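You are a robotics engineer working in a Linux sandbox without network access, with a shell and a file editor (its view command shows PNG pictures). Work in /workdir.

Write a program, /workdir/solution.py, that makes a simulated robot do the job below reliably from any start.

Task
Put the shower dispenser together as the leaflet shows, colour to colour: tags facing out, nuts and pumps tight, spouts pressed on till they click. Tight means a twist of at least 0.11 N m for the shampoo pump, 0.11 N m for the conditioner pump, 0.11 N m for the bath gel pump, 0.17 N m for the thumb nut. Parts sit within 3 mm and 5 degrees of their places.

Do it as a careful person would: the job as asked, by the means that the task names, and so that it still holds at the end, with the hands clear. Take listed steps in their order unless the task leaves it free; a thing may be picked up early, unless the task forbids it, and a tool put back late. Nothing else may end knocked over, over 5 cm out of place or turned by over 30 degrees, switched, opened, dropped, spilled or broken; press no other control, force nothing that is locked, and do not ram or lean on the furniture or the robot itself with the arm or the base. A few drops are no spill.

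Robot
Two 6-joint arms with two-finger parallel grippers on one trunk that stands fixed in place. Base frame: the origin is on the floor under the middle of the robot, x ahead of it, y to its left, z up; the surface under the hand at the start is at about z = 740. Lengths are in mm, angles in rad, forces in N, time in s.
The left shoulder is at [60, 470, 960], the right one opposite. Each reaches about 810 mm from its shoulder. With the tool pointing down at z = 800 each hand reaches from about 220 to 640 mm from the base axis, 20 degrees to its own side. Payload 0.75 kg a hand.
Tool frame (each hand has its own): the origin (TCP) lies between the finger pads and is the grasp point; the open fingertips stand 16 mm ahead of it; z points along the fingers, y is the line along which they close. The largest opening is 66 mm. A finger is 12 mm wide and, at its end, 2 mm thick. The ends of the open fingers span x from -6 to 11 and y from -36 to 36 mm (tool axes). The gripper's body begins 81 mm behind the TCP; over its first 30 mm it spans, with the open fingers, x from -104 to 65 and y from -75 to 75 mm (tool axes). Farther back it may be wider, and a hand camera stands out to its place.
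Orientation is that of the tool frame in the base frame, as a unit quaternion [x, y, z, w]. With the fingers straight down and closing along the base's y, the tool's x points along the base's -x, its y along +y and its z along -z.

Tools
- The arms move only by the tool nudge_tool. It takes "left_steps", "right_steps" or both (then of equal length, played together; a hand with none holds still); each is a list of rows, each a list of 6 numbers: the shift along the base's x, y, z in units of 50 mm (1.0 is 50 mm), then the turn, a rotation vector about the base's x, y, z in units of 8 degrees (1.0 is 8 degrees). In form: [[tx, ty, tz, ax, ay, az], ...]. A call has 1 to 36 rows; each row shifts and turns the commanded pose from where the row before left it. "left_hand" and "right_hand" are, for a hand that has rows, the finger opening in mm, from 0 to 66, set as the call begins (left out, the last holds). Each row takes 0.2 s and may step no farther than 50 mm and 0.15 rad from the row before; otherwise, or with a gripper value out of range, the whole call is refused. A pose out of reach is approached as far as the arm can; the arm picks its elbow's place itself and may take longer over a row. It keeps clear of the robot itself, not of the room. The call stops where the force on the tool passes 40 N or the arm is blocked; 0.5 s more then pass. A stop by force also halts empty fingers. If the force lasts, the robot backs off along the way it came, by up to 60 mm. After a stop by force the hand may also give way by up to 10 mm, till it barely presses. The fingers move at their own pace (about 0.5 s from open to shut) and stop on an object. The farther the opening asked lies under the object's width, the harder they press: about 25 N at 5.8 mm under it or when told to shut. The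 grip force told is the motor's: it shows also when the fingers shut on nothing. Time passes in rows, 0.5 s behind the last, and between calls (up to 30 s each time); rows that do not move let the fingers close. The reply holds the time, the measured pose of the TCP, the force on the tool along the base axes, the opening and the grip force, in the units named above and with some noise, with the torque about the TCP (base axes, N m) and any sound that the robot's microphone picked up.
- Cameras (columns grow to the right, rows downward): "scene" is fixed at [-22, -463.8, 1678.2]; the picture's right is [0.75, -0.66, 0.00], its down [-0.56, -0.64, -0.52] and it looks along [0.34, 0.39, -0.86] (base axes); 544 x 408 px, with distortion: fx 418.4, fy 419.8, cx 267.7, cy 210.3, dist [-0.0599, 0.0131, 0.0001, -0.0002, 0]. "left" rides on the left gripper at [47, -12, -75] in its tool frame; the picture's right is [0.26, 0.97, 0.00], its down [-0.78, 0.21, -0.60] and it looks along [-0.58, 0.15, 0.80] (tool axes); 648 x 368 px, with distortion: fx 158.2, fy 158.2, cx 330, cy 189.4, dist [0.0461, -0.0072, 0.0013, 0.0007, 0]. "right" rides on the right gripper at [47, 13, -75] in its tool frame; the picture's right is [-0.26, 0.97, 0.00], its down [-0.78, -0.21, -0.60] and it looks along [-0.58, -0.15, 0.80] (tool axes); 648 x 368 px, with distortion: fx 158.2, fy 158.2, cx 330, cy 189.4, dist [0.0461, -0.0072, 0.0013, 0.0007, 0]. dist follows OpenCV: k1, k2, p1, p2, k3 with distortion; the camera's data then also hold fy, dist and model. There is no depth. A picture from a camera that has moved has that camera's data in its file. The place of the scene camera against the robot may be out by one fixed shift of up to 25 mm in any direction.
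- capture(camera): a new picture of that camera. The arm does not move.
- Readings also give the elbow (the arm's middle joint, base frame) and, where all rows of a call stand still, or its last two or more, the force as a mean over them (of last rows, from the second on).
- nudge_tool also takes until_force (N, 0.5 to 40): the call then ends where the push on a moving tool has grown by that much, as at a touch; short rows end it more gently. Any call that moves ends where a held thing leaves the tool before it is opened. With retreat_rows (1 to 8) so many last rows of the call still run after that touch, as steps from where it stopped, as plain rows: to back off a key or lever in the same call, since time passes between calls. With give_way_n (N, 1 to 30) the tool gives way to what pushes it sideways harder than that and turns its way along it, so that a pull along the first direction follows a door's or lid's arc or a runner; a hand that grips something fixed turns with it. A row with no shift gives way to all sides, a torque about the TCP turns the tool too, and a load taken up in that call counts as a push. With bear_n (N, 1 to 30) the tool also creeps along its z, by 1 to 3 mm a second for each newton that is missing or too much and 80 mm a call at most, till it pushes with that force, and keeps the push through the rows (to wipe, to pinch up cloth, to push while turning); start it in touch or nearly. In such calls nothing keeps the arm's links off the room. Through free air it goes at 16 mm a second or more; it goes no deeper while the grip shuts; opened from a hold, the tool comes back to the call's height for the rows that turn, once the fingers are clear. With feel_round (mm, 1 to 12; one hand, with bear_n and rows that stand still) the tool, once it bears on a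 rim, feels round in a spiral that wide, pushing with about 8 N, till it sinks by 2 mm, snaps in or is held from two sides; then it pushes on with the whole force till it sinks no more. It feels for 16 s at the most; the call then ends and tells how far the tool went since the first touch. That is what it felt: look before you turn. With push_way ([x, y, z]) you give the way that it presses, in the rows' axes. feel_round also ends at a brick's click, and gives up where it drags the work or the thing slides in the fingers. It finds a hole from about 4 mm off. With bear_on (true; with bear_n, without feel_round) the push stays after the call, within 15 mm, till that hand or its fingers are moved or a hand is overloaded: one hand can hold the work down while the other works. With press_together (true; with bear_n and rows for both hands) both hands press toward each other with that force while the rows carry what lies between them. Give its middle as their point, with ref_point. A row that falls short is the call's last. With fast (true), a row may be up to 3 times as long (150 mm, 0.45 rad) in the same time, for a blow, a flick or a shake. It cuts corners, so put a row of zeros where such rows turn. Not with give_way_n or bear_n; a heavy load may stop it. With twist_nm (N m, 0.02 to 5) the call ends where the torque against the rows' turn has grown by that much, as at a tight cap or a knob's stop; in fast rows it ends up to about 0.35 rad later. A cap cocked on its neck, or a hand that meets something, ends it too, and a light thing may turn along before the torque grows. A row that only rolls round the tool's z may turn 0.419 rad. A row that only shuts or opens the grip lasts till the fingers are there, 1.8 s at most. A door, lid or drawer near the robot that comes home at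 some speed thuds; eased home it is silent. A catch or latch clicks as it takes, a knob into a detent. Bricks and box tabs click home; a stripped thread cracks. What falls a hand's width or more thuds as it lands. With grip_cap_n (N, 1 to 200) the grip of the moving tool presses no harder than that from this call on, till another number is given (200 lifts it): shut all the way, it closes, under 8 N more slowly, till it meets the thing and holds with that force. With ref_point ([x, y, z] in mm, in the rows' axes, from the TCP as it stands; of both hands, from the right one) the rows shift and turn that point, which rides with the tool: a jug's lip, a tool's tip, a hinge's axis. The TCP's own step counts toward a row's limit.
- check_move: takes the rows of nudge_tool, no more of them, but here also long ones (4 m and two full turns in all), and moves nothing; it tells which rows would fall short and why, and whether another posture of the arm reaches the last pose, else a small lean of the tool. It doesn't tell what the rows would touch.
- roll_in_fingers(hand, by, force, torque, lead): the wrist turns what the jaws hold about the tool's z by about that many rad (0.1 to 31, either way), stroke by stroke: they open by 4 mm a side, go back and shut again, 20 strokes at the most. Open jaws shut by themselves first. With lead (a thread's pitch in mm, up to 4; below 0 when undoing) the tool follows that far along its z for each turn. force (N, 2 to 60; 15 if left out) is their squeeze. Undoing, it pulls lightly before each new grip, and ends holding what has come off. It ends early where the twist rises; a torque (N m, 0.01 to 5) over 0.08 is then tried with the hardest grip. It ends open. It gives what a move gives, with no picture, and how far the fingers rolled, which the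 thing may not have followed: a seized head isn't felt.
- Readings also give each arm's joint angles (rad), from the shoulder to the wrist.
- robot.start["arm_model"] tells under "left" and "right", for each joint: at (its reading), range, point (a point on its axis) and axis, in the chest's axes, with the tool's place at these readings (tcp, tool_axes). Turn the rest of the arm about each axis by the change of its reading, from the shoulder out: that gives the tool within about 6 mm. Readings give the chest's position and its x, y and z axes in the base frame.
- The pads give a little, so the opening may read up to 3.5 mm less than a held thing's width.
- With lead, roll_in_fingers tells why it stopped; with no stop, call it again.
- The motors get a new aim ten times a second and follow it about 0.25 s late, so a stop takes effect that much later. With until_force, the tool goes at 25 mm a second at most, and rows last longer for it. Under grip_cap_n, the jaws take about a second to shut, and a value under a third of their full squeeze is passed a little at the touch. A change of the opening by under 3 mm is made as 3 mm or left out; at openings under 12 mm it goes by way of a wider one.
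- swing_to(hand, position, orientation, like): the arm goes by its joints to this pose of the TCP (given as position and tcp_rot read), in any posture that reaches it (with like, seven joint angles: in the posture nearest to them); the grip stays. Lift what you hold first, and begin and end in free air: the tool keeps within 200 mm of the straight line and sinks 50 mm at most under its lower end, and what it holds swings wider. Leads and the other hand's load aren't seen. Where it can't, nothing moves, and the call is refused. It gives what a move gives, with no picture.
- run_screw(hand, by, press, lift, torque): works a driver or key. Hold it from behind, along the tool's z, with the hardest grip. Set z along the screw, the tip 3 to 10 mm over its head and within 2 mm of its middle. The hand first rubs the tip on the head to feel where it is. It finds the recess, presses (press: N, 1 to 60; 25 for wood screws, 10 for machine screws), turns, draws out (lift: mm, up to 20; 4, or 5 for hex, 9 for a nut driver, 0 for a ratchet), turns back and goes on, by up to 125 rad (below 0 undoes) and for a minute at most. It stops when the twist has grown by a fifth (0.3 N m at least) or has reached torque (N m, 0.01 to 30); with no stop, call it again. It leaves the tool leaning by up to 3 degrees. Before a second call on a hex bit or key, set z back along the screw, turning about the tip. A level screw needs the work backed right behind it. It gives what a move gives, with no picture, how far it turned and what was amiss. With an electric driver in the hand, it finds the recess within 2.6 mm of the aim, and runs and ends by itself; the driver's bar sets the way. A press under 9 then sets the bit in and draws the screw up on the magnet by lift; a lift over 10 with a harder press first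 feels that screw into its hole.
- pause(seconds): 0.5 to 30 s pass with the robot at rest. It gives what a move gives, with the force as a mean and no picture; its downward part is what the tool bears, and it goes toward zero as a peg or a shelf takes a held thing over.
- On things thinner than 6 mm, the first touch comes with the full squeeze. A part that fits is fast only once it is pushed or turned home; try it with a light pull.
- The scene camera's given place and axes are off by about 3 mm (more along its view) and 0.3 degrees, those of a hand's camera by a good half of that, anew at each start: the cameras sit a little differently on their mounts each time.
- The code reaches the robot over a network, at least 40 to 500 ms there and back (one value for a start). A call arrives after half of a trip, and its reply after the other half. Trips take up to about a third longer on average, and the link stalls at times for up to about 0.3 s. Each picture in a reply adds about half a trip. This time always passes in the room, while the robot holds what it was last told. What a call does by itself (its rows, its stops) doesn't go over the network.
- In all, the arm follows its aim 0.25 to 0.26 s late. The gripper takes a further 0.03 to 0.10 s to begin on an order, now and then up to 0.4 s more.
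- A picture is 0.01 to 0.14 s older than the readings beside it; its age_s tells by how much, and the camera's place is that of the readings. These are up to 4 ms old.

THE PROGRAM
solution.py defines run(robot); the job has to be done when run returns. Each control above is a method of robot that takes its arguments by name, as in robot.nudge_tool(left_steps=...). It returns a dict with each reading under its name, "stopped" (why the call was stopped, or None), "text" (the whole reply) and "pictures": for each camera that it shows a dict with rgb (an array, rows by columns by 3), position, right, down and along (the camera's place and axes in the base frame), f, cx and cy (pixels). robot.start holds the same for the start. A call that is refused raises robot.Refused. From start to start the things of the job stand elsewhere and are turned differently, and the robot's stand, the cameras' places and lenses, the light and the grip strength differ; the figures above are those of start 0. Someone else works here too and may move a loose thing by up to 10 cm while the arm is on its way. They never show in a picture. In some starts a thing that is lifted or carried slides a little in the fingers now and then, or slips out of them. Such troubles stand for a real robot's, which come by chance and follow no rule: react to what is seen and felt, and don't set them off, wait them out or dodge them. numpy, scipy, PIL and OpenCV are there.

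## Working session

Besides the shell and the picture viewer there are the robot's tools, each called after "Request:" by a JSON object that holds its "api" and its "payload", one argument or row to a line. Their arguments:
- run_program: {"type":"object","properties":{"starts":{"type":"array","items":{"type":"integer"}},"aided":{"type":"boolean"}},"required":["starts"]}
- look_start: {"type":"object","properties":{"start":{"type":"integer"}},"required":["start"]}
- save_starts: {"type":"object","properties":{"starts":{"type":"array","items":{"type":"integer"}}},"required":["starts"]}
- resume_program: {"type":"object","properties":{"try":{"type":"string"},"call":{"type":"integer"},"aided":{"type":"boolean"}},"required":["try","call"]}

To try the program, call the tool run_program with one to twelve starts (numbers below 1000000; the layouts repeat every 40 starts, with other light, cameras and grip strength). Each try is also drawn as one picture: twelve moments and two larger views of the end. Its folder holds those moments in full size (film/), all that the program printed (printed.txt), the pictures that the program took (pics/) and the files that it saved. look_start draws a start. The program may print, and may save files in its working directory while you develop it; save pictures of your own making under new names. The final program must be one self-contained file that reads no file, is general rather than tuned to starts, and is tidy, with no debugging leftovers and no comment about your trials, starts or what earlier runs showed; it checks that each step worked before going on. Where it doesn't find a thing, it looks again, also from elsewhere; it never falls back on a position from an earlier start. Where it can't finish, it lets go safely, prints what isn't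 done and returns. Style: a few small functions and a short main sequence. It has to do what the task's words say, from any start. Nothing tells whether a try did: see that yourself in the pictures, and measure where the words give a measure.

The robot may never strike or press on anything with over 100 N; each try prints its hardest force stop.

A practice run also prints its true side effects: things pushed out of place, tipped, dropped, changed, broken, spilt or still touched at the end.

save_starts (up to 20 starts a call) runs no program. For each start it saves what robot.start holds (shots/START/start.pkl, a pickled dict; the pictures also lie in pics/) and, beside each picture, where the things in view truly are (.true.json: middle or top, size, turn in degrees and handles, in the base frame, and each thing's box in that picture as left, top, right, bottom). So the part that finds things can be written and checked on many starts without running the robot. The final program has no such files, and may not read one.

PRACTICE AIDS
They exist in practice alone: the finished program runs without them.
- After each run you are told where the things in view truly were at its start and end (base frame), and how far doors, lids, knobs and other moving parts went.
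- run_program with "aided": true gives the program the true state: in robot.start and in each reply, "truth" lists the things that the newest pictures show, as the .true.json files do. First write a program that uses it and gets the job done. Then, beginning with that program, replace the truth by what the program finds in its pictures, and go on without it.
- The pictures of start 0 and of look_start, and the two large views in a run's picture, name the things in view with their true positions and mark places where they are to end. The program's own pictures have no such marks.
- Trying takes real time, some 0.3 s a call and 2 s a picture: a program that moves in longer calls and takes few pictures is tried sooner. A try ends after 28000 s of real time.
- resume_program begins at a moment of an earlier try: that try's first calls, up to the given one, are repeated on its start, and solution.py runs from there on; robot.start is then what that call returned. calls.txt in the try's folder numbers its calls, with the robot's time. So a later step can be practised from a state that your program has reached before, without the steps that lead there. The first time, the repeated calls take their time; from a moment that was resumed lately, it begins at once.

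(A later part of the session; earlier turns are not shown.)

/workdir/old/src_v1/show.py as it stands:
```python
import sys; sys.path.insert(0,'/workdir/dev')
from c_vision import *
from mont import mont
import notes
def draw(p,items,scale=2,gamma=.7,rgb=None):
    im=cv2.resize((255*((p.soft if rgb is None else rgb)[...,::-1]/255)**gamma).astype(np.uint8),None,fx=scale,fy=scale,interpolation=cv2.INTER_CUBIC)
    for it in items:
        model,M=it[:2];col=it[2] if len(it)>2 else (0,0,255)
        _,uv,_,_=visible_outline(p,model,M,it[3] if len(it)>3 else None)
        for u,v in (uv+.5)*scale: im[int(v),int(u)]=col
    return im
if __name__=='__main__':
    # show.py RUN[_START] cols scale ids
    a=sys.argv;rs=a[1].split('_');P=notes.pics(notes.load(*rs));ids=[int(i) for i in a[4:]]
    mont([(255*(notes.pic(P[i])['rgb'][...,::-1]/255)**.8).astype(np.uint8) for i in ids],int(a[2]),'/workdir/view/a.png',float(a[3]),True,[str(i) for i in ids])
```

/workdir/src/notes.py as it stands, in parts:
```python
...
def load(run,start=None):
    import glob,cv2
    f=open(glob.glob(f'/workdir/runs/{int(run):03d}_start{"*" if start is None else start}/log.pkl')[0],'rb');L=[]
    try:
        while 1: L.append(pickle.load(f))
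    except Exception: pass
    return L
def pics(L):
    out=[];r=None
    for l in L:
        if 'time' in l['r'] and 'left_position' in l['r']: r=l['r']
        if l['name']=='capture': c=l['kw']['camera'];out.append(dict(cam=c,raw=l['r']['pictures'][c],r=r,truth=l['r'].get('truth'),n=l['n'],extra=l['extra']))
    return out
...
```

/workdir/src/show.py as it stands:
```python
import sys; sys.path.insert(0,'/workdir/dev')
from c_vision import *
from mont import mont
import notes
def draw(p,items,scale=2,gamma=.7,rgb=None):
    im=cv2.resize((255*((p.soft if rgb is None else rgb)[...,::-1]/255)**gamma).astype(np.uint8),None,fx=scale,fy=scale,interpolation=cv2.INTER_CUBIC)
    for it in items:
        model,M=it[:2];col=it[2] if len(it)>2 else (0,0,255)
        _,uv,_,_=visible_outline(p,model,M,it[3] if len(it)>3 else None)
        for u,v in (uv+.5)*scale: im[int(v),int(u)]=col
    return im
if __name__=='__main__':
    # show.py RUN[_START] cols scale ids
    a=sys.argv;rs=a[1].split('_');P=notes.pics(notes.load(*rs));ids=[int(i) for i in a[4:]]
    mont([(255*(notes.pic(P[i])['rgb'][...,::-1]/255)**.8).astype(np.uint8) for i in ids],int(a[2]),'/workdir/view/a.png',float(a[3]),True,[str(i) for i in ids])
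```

Request:
{"api": "run_program", "payload": {
  "starts": [31,18,1,9,23,26,29,34,38,14,20,22],
  "aided": true
}}

```text
start 31: the program ran to its end; ended at 67 s after 53 calls; force stops 0; side effects: none; picture: runs/030_start31/film.png
truly, at the start (base frame, mm): dispenser holder middle [482.0, -2.0, 809.0], turned 7.0 degrees; shampoo refill middle [798.0, 383.0, 809.0], turned 52.0 degrees; shampoo tag middle [483.0, 349.0, 762.0], turned -89.0 degrees; conditioner refill middle [599.0, 142.0, 809.0], turned -53.0 degrees; conditioner tag middle [487.0, 193.0, 762.0], turned -89.0 degrees; bath gel refill middle [593.0, 291.0, 809.0], turned -159.0 degrees; bath gel tag middle [485.0, 271.0, 762.0], turned -89.0 degrees; lock plate middle [378.0, 320.0, 755.0], turned -81.0 degrees; shampoo pump middle [449.0, -403.0, 751.0], turned -129.0 degrees; shampoo spout middle [500.0, -172.0, 750.0], turned -123.0 degrees; conditioner pump middle [698.0, -251.0, 753.0], turned 140.0 degrees; conditioner spout middle [416.0, -293.0, 750.0], turned -86.0 degrees; bath gel pump middle [433.0, -102.0, 751.0], turned 87.0 degrees; bath gel spout middle [385.0, 141.0, 750.0], turned 107.0 degrees; thumb nut middle [383.0, -182.0, 746.0], turned 10.0 degrees; thumb nut middle [494.0, -281.0, 746.0], turned 149.0 degrees
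truly, at the end (base frame, mm): dispenser holder middle [482.0, -2.0, 809.0], turned 7.0 degrees; shampoo refill middle [798.0, 383.0, 809.0], turned 52.0 degrees; shampoo tag middle [483.0, 349.0, 762.0], turned -89.0 degrees; conditioner refill middle [599.0, 142.0, 809.0], turned -53.0 degrees; conditioner tag middle [487.0, 193.0, 762.0], turned -89.0 degrees; bath gel refill middle [593.0, 291.0, 809.0], turned -159.0 degrees; bath gel tag middle [485.0, 271.0, 762.0], turned -89.0 degrees; lock plate middle [378.0, 320.0, 755.0], turned -81.0 degrees; shampoo pump middle [449.0, -403.0, 751.0], turned -129.0 degrees; shampoo spout middle [500.0, -172.0, 750.0], turned -123.0 degrees; conditioner pump middle [698.0, -251.0, 753.0], turned 140.0 degrees; conditioner spout middle [416.0, -293.0, 750.0], turned -86.0 degrees; bath gel pump middle [433.0, -102.0, 751.0], turned 87.0 degrees; bath gel spout middle [385.0, 141.0, 750.0], turned 107.0 degrees; thumb nut middle [383.0, -182.0, 746.0], turned 10.0 degrees; thumb nut middle [494.0, -281.0, 746.0], turned 149.0 degrees

start 18: the program ran to its end; ended at 68 s after 53 calls; force stops 0; side effects: none; picture: runs/030_start18/film.png
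truly, at the start (base frame, mm): dispenser holder middle [467.0, 97.0, 809.0], turned -81.0 degrees; shampoo refill middle [510.0, 404.0, 809.0], turned 139.0 degrees; shampoo tag middle [304.0, 519.0, 762.0], turned -89.0 degrees; conditioner refill middle [336.0, 249.0, 809.0], turned 91.0 degrees; conditioner tag middle [305.0, 363.0, 762.0], turned -89.0 degrees; bath gel refill middle [423.0, 459.0, 809.0], turned 49.0 degrees; bath gel tag middle [304.0, 441.0, 762.0], turned -89.0 degrees; lock plate middle [212.0, 308.0, 755.0], turned -93.0 degrees; shampoo pump middle [361.0, -325.0, 751.0], turned 104.0 degrees; shampoo spout middle [348.0, -107.0, 750.0], turned -154.0 degrees; conditioner pump middle [426.0, -165.0, 751.0], turned 166.0 degrees; conditioner spout middle [203.0, -192.0, 750.0], turned -117.0 degrees; bath gel pump middle [248.0, -2.0, 751.0], turned -174.0 degrees; bath gel spout middle [318.0, 54.0, 750.0], turned 11.0 degrees; thumb nut middle [288.0, 186.0, 746.0], turned -153.0 degrees; thumb nut middle [252.0, 81.0, 746.0], turned 153.0 degrees
truly, at the end (base frame, mm): dispenser holder middle [467.0, 97.0, 809.0], turned -81.0 degrees; shampoo refill middle [510.0, 404.0, 809.0], turned 139.0 degrees; shampoo tag middle [304.0, 519.0, 762.0], turned -89.0 degrees; conditioner refill middle [336.0, 249.0, 809.0], turned 91.0 degrees; conditioner tag middle [305.0, 363.0, 762.0], turned -89.0 degrees; bath gel refill middle [423.0, 459.0, 809.0], turned 49.0 degrees; bath gel tag middle [304.0, 441.0, 762.0], turned -89.0 degrees; lock plate middle [212.0, 308.0, 755.0], turned -93.0 degrees; shampoo pump middle [361.0, -325.0, 751.0], turned 104.0 degrees; shampoo spout middle [348.0, -107.0, 750.0], turned -154.0 degrees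; conditioner pump middle [426.0, -165.0, 751.0], turned 166.0 degrees; conditioner spout middle [203.0, -192.0, 750.0], turned -117.0 degrees; bath gel pump middle [248.0, -2.0, 751.0], turned -174.0 degrees; bath gel spout middle [318.0, 54.0, 750.0], turned 11.0 degrees; thumb nut middle [288.0, 186.0, 746.0], turned -153.0 degrees; thumb nut middle [252.0, 81.0, 746.0], turned 153.0 degrees

start 1: the program ran to its end; ended at 78 s after 53 calls; force stops 0; side effects: none; picture: runs/030_start1/film.png
truly, at the start (base frame, mm): dispenser holder middle [409.0, -52.0, 809.0], turned 91.0 degrees; shampoo refill middle [347.0, 502.0, 809.0], turned 121.0 degrees; shampoo tag middle [367.0, 375.0, 762.0], turned -114.0 degrees; conditioner refill middle [447.0, 453.0, 809.0], turned 122.0 degrees; conditioner tag middle [302.0, 233.0, 762.0], turned -114.0 degrees; bath gel refill middle [537.0, 80.0, 809.0], turned -111.0 degrees; bath gel tag middle [335.0, 304.0, 762.0], turned -114.0 degrees; lock plate middle [206.0, 250.0, 755.0], turned -94.0 degrees; shampoo pump middle [365.0, -290.0, 753.0], turned -87.0 degrees; shampoo spout middle [488.0, -385.0, 750.0], turned 0.0 degrees; conditioner pump middle [223.0, -276.0, 760.0], turned -46.0 degrees; conditioner spout middle [230.0, -455.0, 750.0], turned 180.0 degrees; bath gel pump middle [223.0, -216.0, 751.0], turned 155.0 degrees; bath gel spout middle [548.0, -204.0, 750.0], turned -53.0 degrees; thumb nut middle [211.0, -296.0, 746.0], turned -77.0 degrees; thumb nut middle [310.0, -415.0, 746.0], turned -83.0 degrees
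truly, at the end (base frame, mm): dispenser holder middle [409.0, -52.0, 809.0], turned 91.0 degrees; shampoo refill middle [347.0, 502.0, 809.0], turned 121.0 degrees; shampoo tag middle [367.0, 375.0, 762.0], turned -114.0 degrees; conditioner refill middle [447.0, 453.0, 809.0], turned 122.0 degrees; conditioner tag middle [302.0, 233.0, 762.0], turned -114.0 degrees; bath gel refill middle [537.0, 80.0, 809.0], turned -111.0 degrees; bath gel tag middle [335.0, 304.0, 762.0], turned -114.0 degrees; lock plate middle [206.0, 250.0, 755.0], turned -94.0 degrees; shampoo pump middle [365.0, -290.0, 753.0], turned -87.0 degrees; shampoo spout middle [488.0, -385.0, 750.0], turned 0.0 degrees; conditioner pump middle [223.0, -276.0, 760.0], turned -46.0 degrees; conditioner spout middle [230.0, -455.0, 750.0], turned 180.0 degrees; bath gel pump middle [223.0, -216.0, 751.0], turned 155.0 degrees; bath gel spout middle [548.0, -204.0, 750.0], turned -53.0 degrees; thumb nut middle [211.0, -296.0, 746.0], turned -77.0 degrees; thumb nut middle [310.0, -415.0, 746.0], turned -83.0 degrees

start 9: the program ran to its end; ended at 74 s after 53 calls; force stops 0; side effects: none; picture: runs/030_start9/film.png
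truly, at the start (base frame, mm): dispenser holder middle [513.0, 4.0, 809.0], turned 57.0 degrees; shampoo refill middle [529.0, 236.0, 809.0], turned -87.0 degrees; shampoo tag middle [398.0, 391.0, 762.0], turned -86.0 degrees; conditioner refill middle [549.0, 327.0, 809.0], turned 16.0 degrees; conditioner tag middle [408.0, 236.0, 762.0], turned -86.0 degrees; bath gel refill middle [579.0, 475.0, 809.0], turned -157.0 degrees; bath gel tag middle [403.0, 313.0, 762.0], turned -86.0 degrees; lock plate middle [322.0, 257.0, 755.0], turned -89.0 degrees; shampoo pump middle [639.0, -305.0, 751.0], turned -145.0 degrees; shampoo spout middle [494.0, -461.0, 750.0], turned 50.0 degrees; conditioner pump middle [354.0, -406.0, 751.0], turned -37.0 degrees; conditioner spout middle [671.0, -447.0, 750.0], turned 38.0 degrees; bath gel pump middle [362.0, -333.0, 751.0], turned -84.0 degrees; bath gel spout middle [292.0, -138.0, 750.0], turned -33.0 degrees; thumb nut middle [477.0, -334.0, 746.0], turned 28.0 degrees; thumb nut middle [346.0, -18.0, 746.0], turned 153.0 degrees
truly, at the end (base frame, mm): dispenser holder middle [513.0, 4.0, 809.0], turned 57.0 degrees; shampoo refill middle [529.0, 236.0, 809.0], turned -87.0 degrees; shampoo tag middle [398.0, 391.0, 762.0], turned -86.0 degrees; conditioner refill middle [549.0, 327.0, 809.0], turned 16.0 degrees; conditioner tag middle [408.0, 236.0, 762.0], turned -86.0 degrees; bath gel refill middle [579.0, 475.0, 809.0], turned -157.0 degrees; bath gel tag middle [403.0, 313.0, 762.0], turned -86.0 degrees; lock plate middle [322.0, 257.0, 755.0], turned -89.0 degrees; shampoo pump middle [639.0, -305.0, 751.0], turned -145.0 degrees; shampoo spout middle [494.0, -461.0, 750.0], turned 50.0 degrees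; conditioner pump middle [354.0, -406.0, 751.0], turned -37.0 degrees; conditioner spout middle [671.0, -447.0, 750.0], turned 38.0 degrees; bath gel pump middle [362.0, -333.0, 751.0], turned -84.0 degrees; bath gel spout middle [292.0, -138.0, 750.0], turned -33.0 degrees; thumb nut middle [477.0, -334.0, 746.0], turned 28.0 degrees; thumb nut middle [346.0, -18.0, 746.0], turned 153.0 degrees

start 23: the program ran to its end; ended at 65 s after 53 calls; force stops 0; side effects: none; picture: runs/030_start23/film.png
truly, at the start (base frame, mm): dispenser holder middle [252.0, -36.0, 809.0], turned -91.0 degrees; shampoo refill middle [422.0, 258.0, 809.0], turned -173.0 degrees; shampoo tag middle [352.0, 408.0, 762.0], turned -95.0 degrees; conditioner refill middle [473.0, 35.0, 809.0], turned -159.0 degrees; conditioner tag middle [337.0, 253.0, 762.0], turned -95.0 degrees; bath gel refill middle [610.0, 430.0, 809.0], turned -153.0 degrees; bath gel tag middle [344.0, 331.0, 762.0], turned -95.0 degrees; lock plate middle [231.0, 334.0, 755.0], turned -110.0 degrees; shampoo pump middle [451.0, 110.0, 751.0], turned -62.0 degrees; shampoo spout middle [510.0, -51.0, 750.0], turned 149.0 degrees; conditioner pump middle [544.0, 32.0, 751.0], turned -2.0 degrees; conditioner spout middle [244.0, -283.0, 750.0], turned 37.0 degrees; bath gel pump middle [471.0, -331.0, 755.0], turned 118.0 degrees; bath gel spout middle [394.0, -174.0, 750.0], turned -96.0 degrees; thumb nut middle [236.0, -346.0, 746.0], turned -171.0 degrees; thumb nut middle [372.0, 6.0, 746.0], turned 37.0 degrees
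truly, at the end (base frame, mm): dispenser holder middle [252.0, -36.0, 809.0], turned -91.0 degrees; shampoo refill middle [422.0, 258.0, 809.0], turned -173.0 degrees; shampoo tag middle [352.0, 408.0, 762.0], turned -95.0 degrees; conditioner refill middle [473.0, 35.0, 809.0], turned -159.0 degrees; conditioner tag middle [337.0, 253.0, 762.0], turned -95.0 degrees; bath gel refill middle [610.0, 430.0, 809.0], turned -153.0 degrees; bath gel tag middle [344.0, 331.0, 762.0], turned -95.0 degrees; lock plate middle [231.0, 334.0, 755.0], turned -110.0 degrees; shampoo pump middle [451.0, 110.0, 751.0], turned -62.0 degrees; shampoo spout middle [510.0, -51.0, 750.0], turned 149.0 degrees; conditioner pump middle [544.0, 32.0, 751.0], turned -2.0 degrees; conditioner spout middle [244.0, -283.0, 750.0], turned 37.0 degrees; bath gel pump middle [471.0, -331.0, 755.0], turned 118.0 degrees; bath gel spout middle [394.0, -174.0, 750.0], turned -96.0 degrees; thumb nut middle [236.0, -346.0, 746.0], turned -171.0 degrees; thumb nut middle [372.0, 6.0, 746.0], turned 37.0 degrees

start 26: the program ran to its end; ended at 65 s after 53 calls; force stops 0; side effects: none; picture: runs/030_start26/film.png
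truly, at the start (base frame, mm): dispenser holder middle [514.0, 80.0, 809.0], turned -4.0 degrees; shampoo refill middle [549.0, 412.0, 809.0], turned 1.0 degrees; shampoo tag middle [453.0, 358.0, 762.0], turned -90.0 degrees; conditioner refill middle [534.0, 254.0, 809.0], turned 35.0 degrees; conditioner tag middle [453.0, 202.0, 762.0], turned -90.0 degrees; bath gel refill middle [655.0, 228.0, 809.0], turned -89.0 degrees; bath gel tag middle [453.0, 280.0, 762.0], turned -90.0 degrees; lock plate middle [307.0, 229.0, 755.0], turned -91.0 degrees; shampoo pump middle [459.0, -339.0, 755.0], turned 122.0 degrees; shampoo spout middle [552.0, -473.0, 750.0], turned -131.0 degrees; conditioner pump middle [296.0, -332.0, 751.0], turned 44.0 degrees; conditioner spout middle [416.0, -167.0, 750.0], turned -46.0 degrees; bath gel pump middle [300.0, -151.0, 751.0], turned 39.0 degrees; bath gel spout middle [504.0, -146.0, 750.0], turned 164.0 degrees; thumb nut middle [522.0, -51.0, 746.0], turned -147.0 degrees; thumb nut middle [457.0, -21.0, 746.0], turned -59.0 degrees
truly, at the end (base frame, mm): dispenser holder middle [514.0, 80.0, 809.0], turned -4.0 degrees; shampoo refill middle [549.0, 412.0, 809.0], turned 1.0 degrees; shampoo tag middle [453.0, 358.0, 762.0], turned -90.0 degrees; conditioner refill middle [534.0, 254.0, 809.0], turned 35.0 degrees; conditioner tag middle [453.0, 202.0, 762.0], turned -90.0 degrees; bath gel refill middle [655.0, 228.0, 809.0], turned -89.0 degrees; bath gel tag middle [453.0, 280.0, 762.0], turned -90.0 degrees; lock plate middle [307.0, 229.0, 755.0], turned -91.0 degrees; shampoo pump middle [459.0, -339.0, 755.0], turned 122.0 degrees; shampoo spout middle [552.0, -473.0, 750.0], turned -131.0 degrees; conditioner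 pump middle [296.0, -332.0, 751.0], turned 44.0 degrees; conditioner spout middle [416.0, -167.0, 750.0], turned -46.0 degrees; bath gel pump middle [300.0, -151.0, 751.0], turned 39.0 degrees; bath gel spout middle [504.0, -146.0, 750.0], turned 164.0 degrees; thumb nut middle [522.0, -51.0, 746.0], turned -147.0 degrees; thumb nut middle [457.0, -21.0, 746.0], turned -59.0 degrees

start 29: the program ran to its end; ended at 88 s after 53 calls; force stops 0; side effects: none; picture: runs/030_start29/film.png
truly, at the start (base frame, mm): dispenser holder middle [599.0, -86.0, 809.0], turned -89.0 degrees; shampoo refill middle [646.0, 317.0, 809.0], turned -53.0 degrees; shampoo tag middle [489.0, 385.0, 762.0], turned -81.0 degrees; conditioner refill middle [592.0, 164.0, 809.0], turned -77.0 degrees; conditioner tag middle [513.0, 231.0, 762.0], turned -81.0 degrees; bath gel refill middle [417.0, 459.0, 809.0], turned 11.0 degrees; bath gel tag middle [501.0, 308.0, 762.0], turned -81.0 degrees; lock plate middle [360.0, 129.0, 755.0], turned -108.0 degrees; shampoo pump middle [383.0, -206.0, 751.0], turned -150.0 degrees; shampoo spout middle [287.0, -275.0, 750.0], turned 159.0 degrees; conditioner pump middle [319.0, -458.0, 751.0], turned -84.0 degrees; conditioner spout middle [507.0, -220.0, 750.0], turned -177.0 degrees; bath gel pump middle [302.0, -203.0, 751.0], turned -179.0 degrees; bath gel spout middle [303.0, -109.0, 750.0], turned -50.0 degrees; thumb nut middle [484.0, -86.0, 746.0], turned -178.0 degrees; thumb nut middle [367.0, -85.0, 746.0], turned -98.0 degrees
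truly, at the end (base frame, mm): dispenser holder middle [599.0, -86.0, 809.0], turned -89.0 degrees; shampoo refill middle [646.0, 317.0, 809.0], turned -53.0 degrees; shampoo tag middle [489.0, 385.0, 762.0], turned -81.0 degrees; conditioner refill middle [592.0, 164.0, 809.0], turned -77.0 degrees; conditioner tag middle [513.0, 231.0, 762.0], turned -81.0 degrees; bath gel refill middle [417.0, 459.0, 809.0], turned 11.0 degrees; bath gel tag middle [501.0, 308.0, 762.0], turned -81.0 degrees; lock plate middle [360.0, 129.0, 755.0], turned -108.0 degrees; shampoo pump middle [383.0, -206.0, 751.0], turned -150.0 degrees; shampoo spout middle [287.0, -275.0, 750.0], turned 159.0 degrees; conditioner pump middle [319.0, -458.0, 751.0], turned -84.0 degrees; conditioner spout middle [507.0, -220.0, 750.0], turned -177.0 degrees; bath gel pump middle [302.0, -203.0, 751.0], turned -179.0 degrees; bath gel spout middle [303.0, -109.0, 750.0], turned -50.0 degrees; thumb nut middle [484.0, -86.0, 746.0], turned -178.0 degrees; thumb nut middle [367.0, -85.0, 746.0], turned -98.0 degrees

start 34: the program ran to its end; ended at 64 s after 53 calls; force stops 0; side effects: none; picture: runs/030_start34/film.png
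truly, at the start (base frame, mm): dispenser holder middle [473.0, -78.0, 809.0], turned -165.0 degrees; shampoo refill middle [312.0, 391.0, 809.0], turned -126.0 degrees; shampoo tag middle [428.0, 320.0, 762.0], turned -91.0 degrees; conditioner refill middle [534.0, 151.0, 809.0], turned 84.0 degrees; conditioner tag middle [424.0, 164.0, 762.0], turned -91.0 degrees; bath gel refill middle [527.0, 280.0, 809.0], turned -78.0 degrees; bath gel tag middle [426.0, 242.0, 762.0], turned -91.0 degrees; lock plate middle [329.0, 200.0, 755.0], turned -91.0 degrees; shampoo pump middle [565.0, -466.0, 751.0], turned -41.0 degrees; shampoo spout middle [520.0, -220.0, 750.0], turned -33.0 degrees; conditioner pump middle [546.0, -366.0, 753.0], turned 122.0 degrees; conditioner spout middle [389.0, -430.0, 750.0], turned 51.0 degrees; bath gel pump middle [606.0, -271.0, 760.0], turned -73.0 degrees; bath gel spout middle [290.0, -351.0, 750.0], turned 22.0 degrees; thumb nut middle [381.0, -252.0, 746.0], turned -165.0 degrees; thumb nut middle [331.0, -233.0, 746.0], turned 132.0 degrees
truly, at the end (base frame, mm): dispenser holder middle [473.0, -78.0, 809.0], turned -165.0 degrees; shampoo refill middle [312.0, 391.0, 809.0], turned -126.0 degrees; shampoo tag middle [428.0, 320.0, 762.0], turned -91.0 degrees; conditioner refill middle [534.0, 151.0, 809.0], turned 84.0 degrees; conditioner tag middle [424.0, 164.0, 762.0], turned -91.0 degrees; bath gel refill middle [527.0, 280.0, 809.0], turned -78.0 degrees; bath gel tag middle [426.0, 242.0, 762.0], turned -91.0 degrees; lock plate middle [329.0, 200.0, 755.0], turned -91.0 degrees; shampoo pump middle [565.0, -466.0, 751.0], turned -41.0 degrees; shampoo spout middle [520.0, -220.0, 750.0], turned -33.0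 degrees; conditioner pump middle [546.0, -366.0, 753.0], turned 122.0 degrees; conditioner spout middle [389.0, -430.0, 750.0], turned 51.0 degrees; bath gel pump middle [606.0, -271.0, 760.0], turned -73.0 degrees; bath gel spout middle [290.0, -351.0, 750.0], turned 22.0 degrees; thumb nut middle [381.0, -252.0, 746.0], turned -165.0 degrees; thumb nut middle [331.0, -233.0, 746.0], turned 132.0 degrees

start 38: the program ran to its end; ended at 65 s after 53 calls; force stops 0; side effects: none; picture: runs/030_start38/film.png
truly, at the start (base frame, mm): dispenser holder middle [424.0, -5.0, 809.0], turned -92.0 degrees; shampoo refill middle [519.0, 240.0, 809.0], turned -46.0 degrees; shampoo tag middle [442.0, 372.0, 762.0], turned -93.0 degrees; conditioner refill middle [544.0, 138.0, 809.0], turned -33.0 degrees; conditioner tag middle [435.0, 217.0, 762.0], turned -93.0 degrees; bath gel refill middle [700.0, 462.0, 809.0], turned -113.0 degrees; bath gel tag middle [438.0, 294.0, 762.0], turned -93.0 degrees; lock plate middle [311.0, 236.0, 755.0], turned -93.0 degrees; shampoo pump middle [297.0, -89.0, 754.0], turned -74.0 degrees; shampoo spout middle [526.0, -8.0, 750.0], turned 14.0 degrees; conditioner pump middle [609.0, -359.0, 751.0], turned -43.0 degrees; conditioner spout middle [333.0, -234.0, 750.0], turned -42.0 degrees; bath gel pump middle [510.0, -191.0, 753.0], turned -86.0 degrees; bath gel spout middle [599.0, -89.0, 750.0], turned 30.0 degrees; thumb nut middle [289.0, -120.0, 746.0], turned 129.0 degrees; thumb nut middle [438.0, -348.0, 746.0], turned -98.0 degrees
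truly, at the end (base frame, mm): dispenser holder middle [424.0, -5.0, 809.0], turned -92.0 degrees; shampoo refill middle [519.0, 240.0, 809.0], turned -46.0 degrees; shampoo tag middle [442.0, 372.0, 762.0], turned -93.0 degrees; conditioner refill middle [544.0, 138.0, 809.0], turned -33.0 degrees; conditioner tag middle [435.0, 217.0, 762.0], turned -93.0 degrees; bath gel refill middle [700.0, 462.0, 809.0], turned -113.0 degrees; bath gel tag middle [438.0, 294.0, 762.0], turned -93.0 degrees; lock plate middle [311.0, 236.0, 755.0], turned -93.0 degrees; shampoo pump middle [297.0, -89.0, 754.0], turned -74.0 degrees; shampoo spout middle [526.0, -8.0, 750.0], turned 14.0 degrees; conditioner pump middle [609.0, -359.0, 751.0], turned -43.0 degrees; conditioner spout middle [333.0, -234.0, 750.0], turned -42.0 degrees; bath gel pump middle [510.0, -191.0, 753.0], turned -86.0 degrees; bath gel spout middle [599.0, -89.0, 750.0], turned 30.0 degrees; thumb nut middle [289.0, -120.0, 746.0], turned 129.0 degrees; thumb nut middle [438.0, -348.0, 746.0], turned -98.0 degrees

start 14: the program ran to its end; ended at 74 s after 53 calls; force stops 0; side effects: none; picture: runs/030_start14/film.png
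truly, at the start (base frame, mm): dispenser holder middle [389.0, 65.0, 809.0], turned -97.0 degrees; shampoo refill middle [532.0, 228.0, 809.0], turned 62.0 degrees; shampoo tag middle [438.0, 453.0, 762.0], turned -98.0 degrees; conditioner refill middle [526.0, -15.0, 809.0], turned -140.0 degrees; conditioner tag middle [418.0, 298.0, 762.0], turned -98.0 degrees; bath gel refill middle [546.0, 361.0, 809.0], turned -71.0 degrees; bath gel tag middle [428.0, 376.0, 762.0], turned -98.0 degrees; lock plate middle [312.0, 379.0, 755.0], turned -108.0 degrees; shampoo pump middle [485.0, -325.0, 755.0], turned 163.0 degrees; shampoo spout middle [566.0, -115.0, 750.0], turned 106.0 degrees; conditioner pump middle [453.0, -170.0, 751.0], turned -55.0 degrees; conditioner spout middle [400.0, -370.0, 750.0], turned 41.0 degrees; bath gel pump middle [417.0, -297.0, 753.0], turned -74.0 degrees; bath gel spout middle [235.0, 34.0, 750.0], turned 99.0 degrees; thumb nut middle [254.0, -187.0, 746.0], turned 69.0 degrees; thumb nut middle [587.0, -260.0, 746.0], turned -41.0 degrees
truly, at the end (base frame, mm): dispenser holder middle [389.0, 65.0, 809.0], turned -97.0 degrees; shampoo refill middle [532.0, 228.0, 809.0], turned 62.0 degrees; shampoo tag middle [438.0, 453.0, 762.0], turned -98.0 degrees; conditioner refill middle [526.0, -15.0, 809.0], turned -140.0 degrees; conditioner tag middle [418.0, 298.0, 762.0], turned -98.0 degrees; bath gel refill middle [546.0, 361.0, 809.0], turned -71.0 degrees; bath gel tag middle [428.0, 376.0, 762.0], turned -98.0 degrees; lock plate middle [312.0, 379.0, 755.0], turned -108.0 degrees; shampoo pump middle [485.0, -325.0, 755.0], turned 163.0 degrees; shampoo spout middle [566.0, -115.0, 750.0], turned 106.0 degrees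; conditioner pump middle [453.0, -170.0, 751.0], turned -55.0 degrees; conditioner spout middle [400.0, -370.0, 750.0], turned 41.0 degrees; bath gel pump middle [417.0, -297.0, 753.0], turned -74.0 degrees; bath gel spout middle [235.0, 34.0, 750.0], turned 99.0 degrees; thumb nut middle [254.0, -187.0, 746.0], turned 69.0 degrees; thumb nut middle [587.0, -260.0, 746.0], turned -41.0 degrees

start 20: the program ran to its end; ended at 68 s after 53 calls; force stops 0; side effects: none; picture: runs/030_start20/film.png
truly, at the start (base frame, mm): dispenser holder middle [379.0, 42.0, 809.0], turned 30.0 degrees; shampoo refill middle [604.0, 451.0, 809.0], turned -63.0 degrees; shampoo tag middle [365.0, 386.0, 762.0], turned -91.0 degrees; conditioner refill middle [473.0, 446.0, 809.0], turned -89.0 degrees; conditioner tag middle [363.0, 230.0, 762.0], turned -91.0 degrees; bath gel refill middle [522.0, 211.0, 809.0], turned 63.0 degrees; bath gel tag middle [364.0, 308.0, 762.0], turned -91.0 degrees; lock plate middle [280.0, 369.0, 755.0], turned -84.0 degrees; shampoo pump middle [248.0, -189.0, 751.0], turned 36.0 degrees; shampoo spout middle [600.0, -382.0, 750.0], turned -166.0 degrees; conditioner pump middle [452.0, -102.0, 751.0], turned 103.0 degrees; conditioner spout middle [313.0, -152.0, 750.0], turned -81.0 degrees; bath gel pump middle [533.0, -106.0, 751.0], turned 164.0 degrees; bath gel spout middle [404.0, -433.0, 750.0], turned 122.0 degrees; thumb nut middle [334.0, -382.0, 746.0], turned 38.0 degrees; thumb nut middle [378.0, -247.0, 746.0], turned 70.0 degrees
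truly, at the end (base frame, mm): dispenser holder middle [379.0, 42.0, 809.0], turned 30.0 degrees; conditioner tag middle [363.0, 230.0, 762.0], turned -91.0 degrees; bath gel refill middle [522.0, 211.0, 809.0], turned 63.0 degrees; lock plate middle [280.0, 369.0, 755.0], turned -84.0 degrees; shampoo pump middle [248.0, -189.0, 751.0], turned 36.0 degrees; shampoo spout middle [600.0, -382.0, 750.0], turned -166.0 degrees; conditioner pump middle [452.0, -102.0, 751.0], turned 103.0 degrees; conditioner spout middle [313.0, -152.0, 750.0], turned -81.0 degrees; bath gel pump middle [533.0, -106.0, 751.0], turned 164.0 degrees; bath gel spout middle [404.0, -433.0, 750.0], turned 122.0 degrees; thumb nut middle [334.0, -382.0, 746.0], turned 38.0 degrees; thumb nut middle [378.0, -247.0, 746.0], turned 70.0 degrees; tag stand middle [364.0, 308.0, 747.0], turned -91.0 degrees

start 22: the program ran to its end; ended at 66 s after 53 calls; force stops 0; side effects: none; picture: runs/030_start22/film.png
truly, at the start (base frame, mm): dispenser holder middle [343.0, 100.0, 809.0], turned -90.0 degrees; shampoo refill middle [477.0, 303.0, 809.0], turned -170.0 degrees; shampoo tag middle [310.0, 445.0, 762.0], turned -65.0 degrees; conditioner refill middle [490.0, 80.0, 809.0], turned 157.0 degrees; conditioner tag middle [376.0, 304.0, 762.0], turned -65.0 degrees; bath gel refill middle [458.0, 565.0, 809.0], turned 131.0 degrees; bath gel tag middle [343.0, 374.0, 762.0], turned -65.0 degrees; lock plate middle [200.0, 290.0, 755.0], turned -88.0 degrees; shampoo pump middle [310.0, -77.0, 751.0], turned 87.0 degrees; shampoo spout middle [339.0, -349.0, 750.0], turned -45.0 degrees; conditioner pump middle [264.0, -6.0, 754.0], turned -105.0 degrees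; conditioner spout middle [230.0, -192.0, 750.0], turned -99.0 degrees; bath gel pump middle [412.0, -234.0, 753.0], turned -113.0 degrees; bath gel spout middle [440.0, -78.0, 750.0], turned -155.0 degrees; thumb nut middle [463.0, -13.0, 746.0], turned -2.0 degrees; thumb nut middle [277.0, -143.0, 746.0], turned 12.0 degrees
truly, at the end (base frame, mm): dispenser holder middle [343.0, 100.0, 809.0], turned -90.0 degrees; shampoo refill middle [477.0, 303.0, 809.0], turned -170.0 degrees; shampoo tag middle [310.0, 445.0, 762.0], turned -65.0 degrees; conditioner refill middle [490.0, 80.0, 809.0], turned 157.0 degrees; conditioner tag middle [376.0, 304.0, 762.0], turned -65.0 degrees; bath gel refill middle [458.0, 565.0, 809.0], turned 131.0 degrees; bath gel tag middle [343.0, 374.0, 762.0], turned -65.0 degrees; lock plate middle [200.0, 290.0, 755.0], turned -88.0 degrees; shampoo pump middle [310.0, -77.0, 751.0], turned 87.0 degrees; shampoo spout middle [339.0, -349.0, 750.0], turned -45.0 degrees; conditioner pump middle [264.0, -6.0, 754.0], turned -105.0 degrees; conditioner spout middle [230.0, -192.0, 750.0], turned -99.0 degrees; bath gel pump middle [412.0, -234.0, 753.0], turned -113.0 degrees; bath gel spout middle [440.0, -78.0, 750.0], turned -155.0 degrees; thumb nut middle [463.0, -13.0, 746.0], turned -2.0 degrees; thumb nut middle [277.0, -143.0, 746.0], turned 12.0 degrees
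```

```bash
cd /workdir/src; python3 show.py 30_1 3 1 1 2 3 4 5 6 13 14 15 16 17 18; python3 - <<'E'
import notes
for s in (1,31):
    T={}
    for p in notes.pics(notes.load(30,s)):
        t=p['truth'];t=t['things'] if isinstance(t,dict) else t
        for a in t: T[a['name']]=a
    for k,a in T.items():
        if not any(w in k for w in('shampoo','conditioner','bath')): print(k,a['centre'],a['size'],a['yaw'],a['tilt'])
E
```

```text
dispenser holder [409.0, -52.0, 809.0] [290.0, 110.0, 138.0] 91.0 0
lock plate [206.0, 250.0, 755.0] [284.0, 44.0, 6.0] -94.0 0
thumb nut [310.0, -415.0, 746.0] [25.0, 24.0, 12.0] -83.0 0
dispenser holder [482.0, -2.0, 809.0] [290.0, 110.0, 138.0] 7.0 0
lock plate [378.0, 320.0, 755.0] [284.0, 44.0, 6.0] -81.0 0
thumb nut [494.0, -281.0, 746.0] [25.0, 24.0, 12.0] 149.0 0
```

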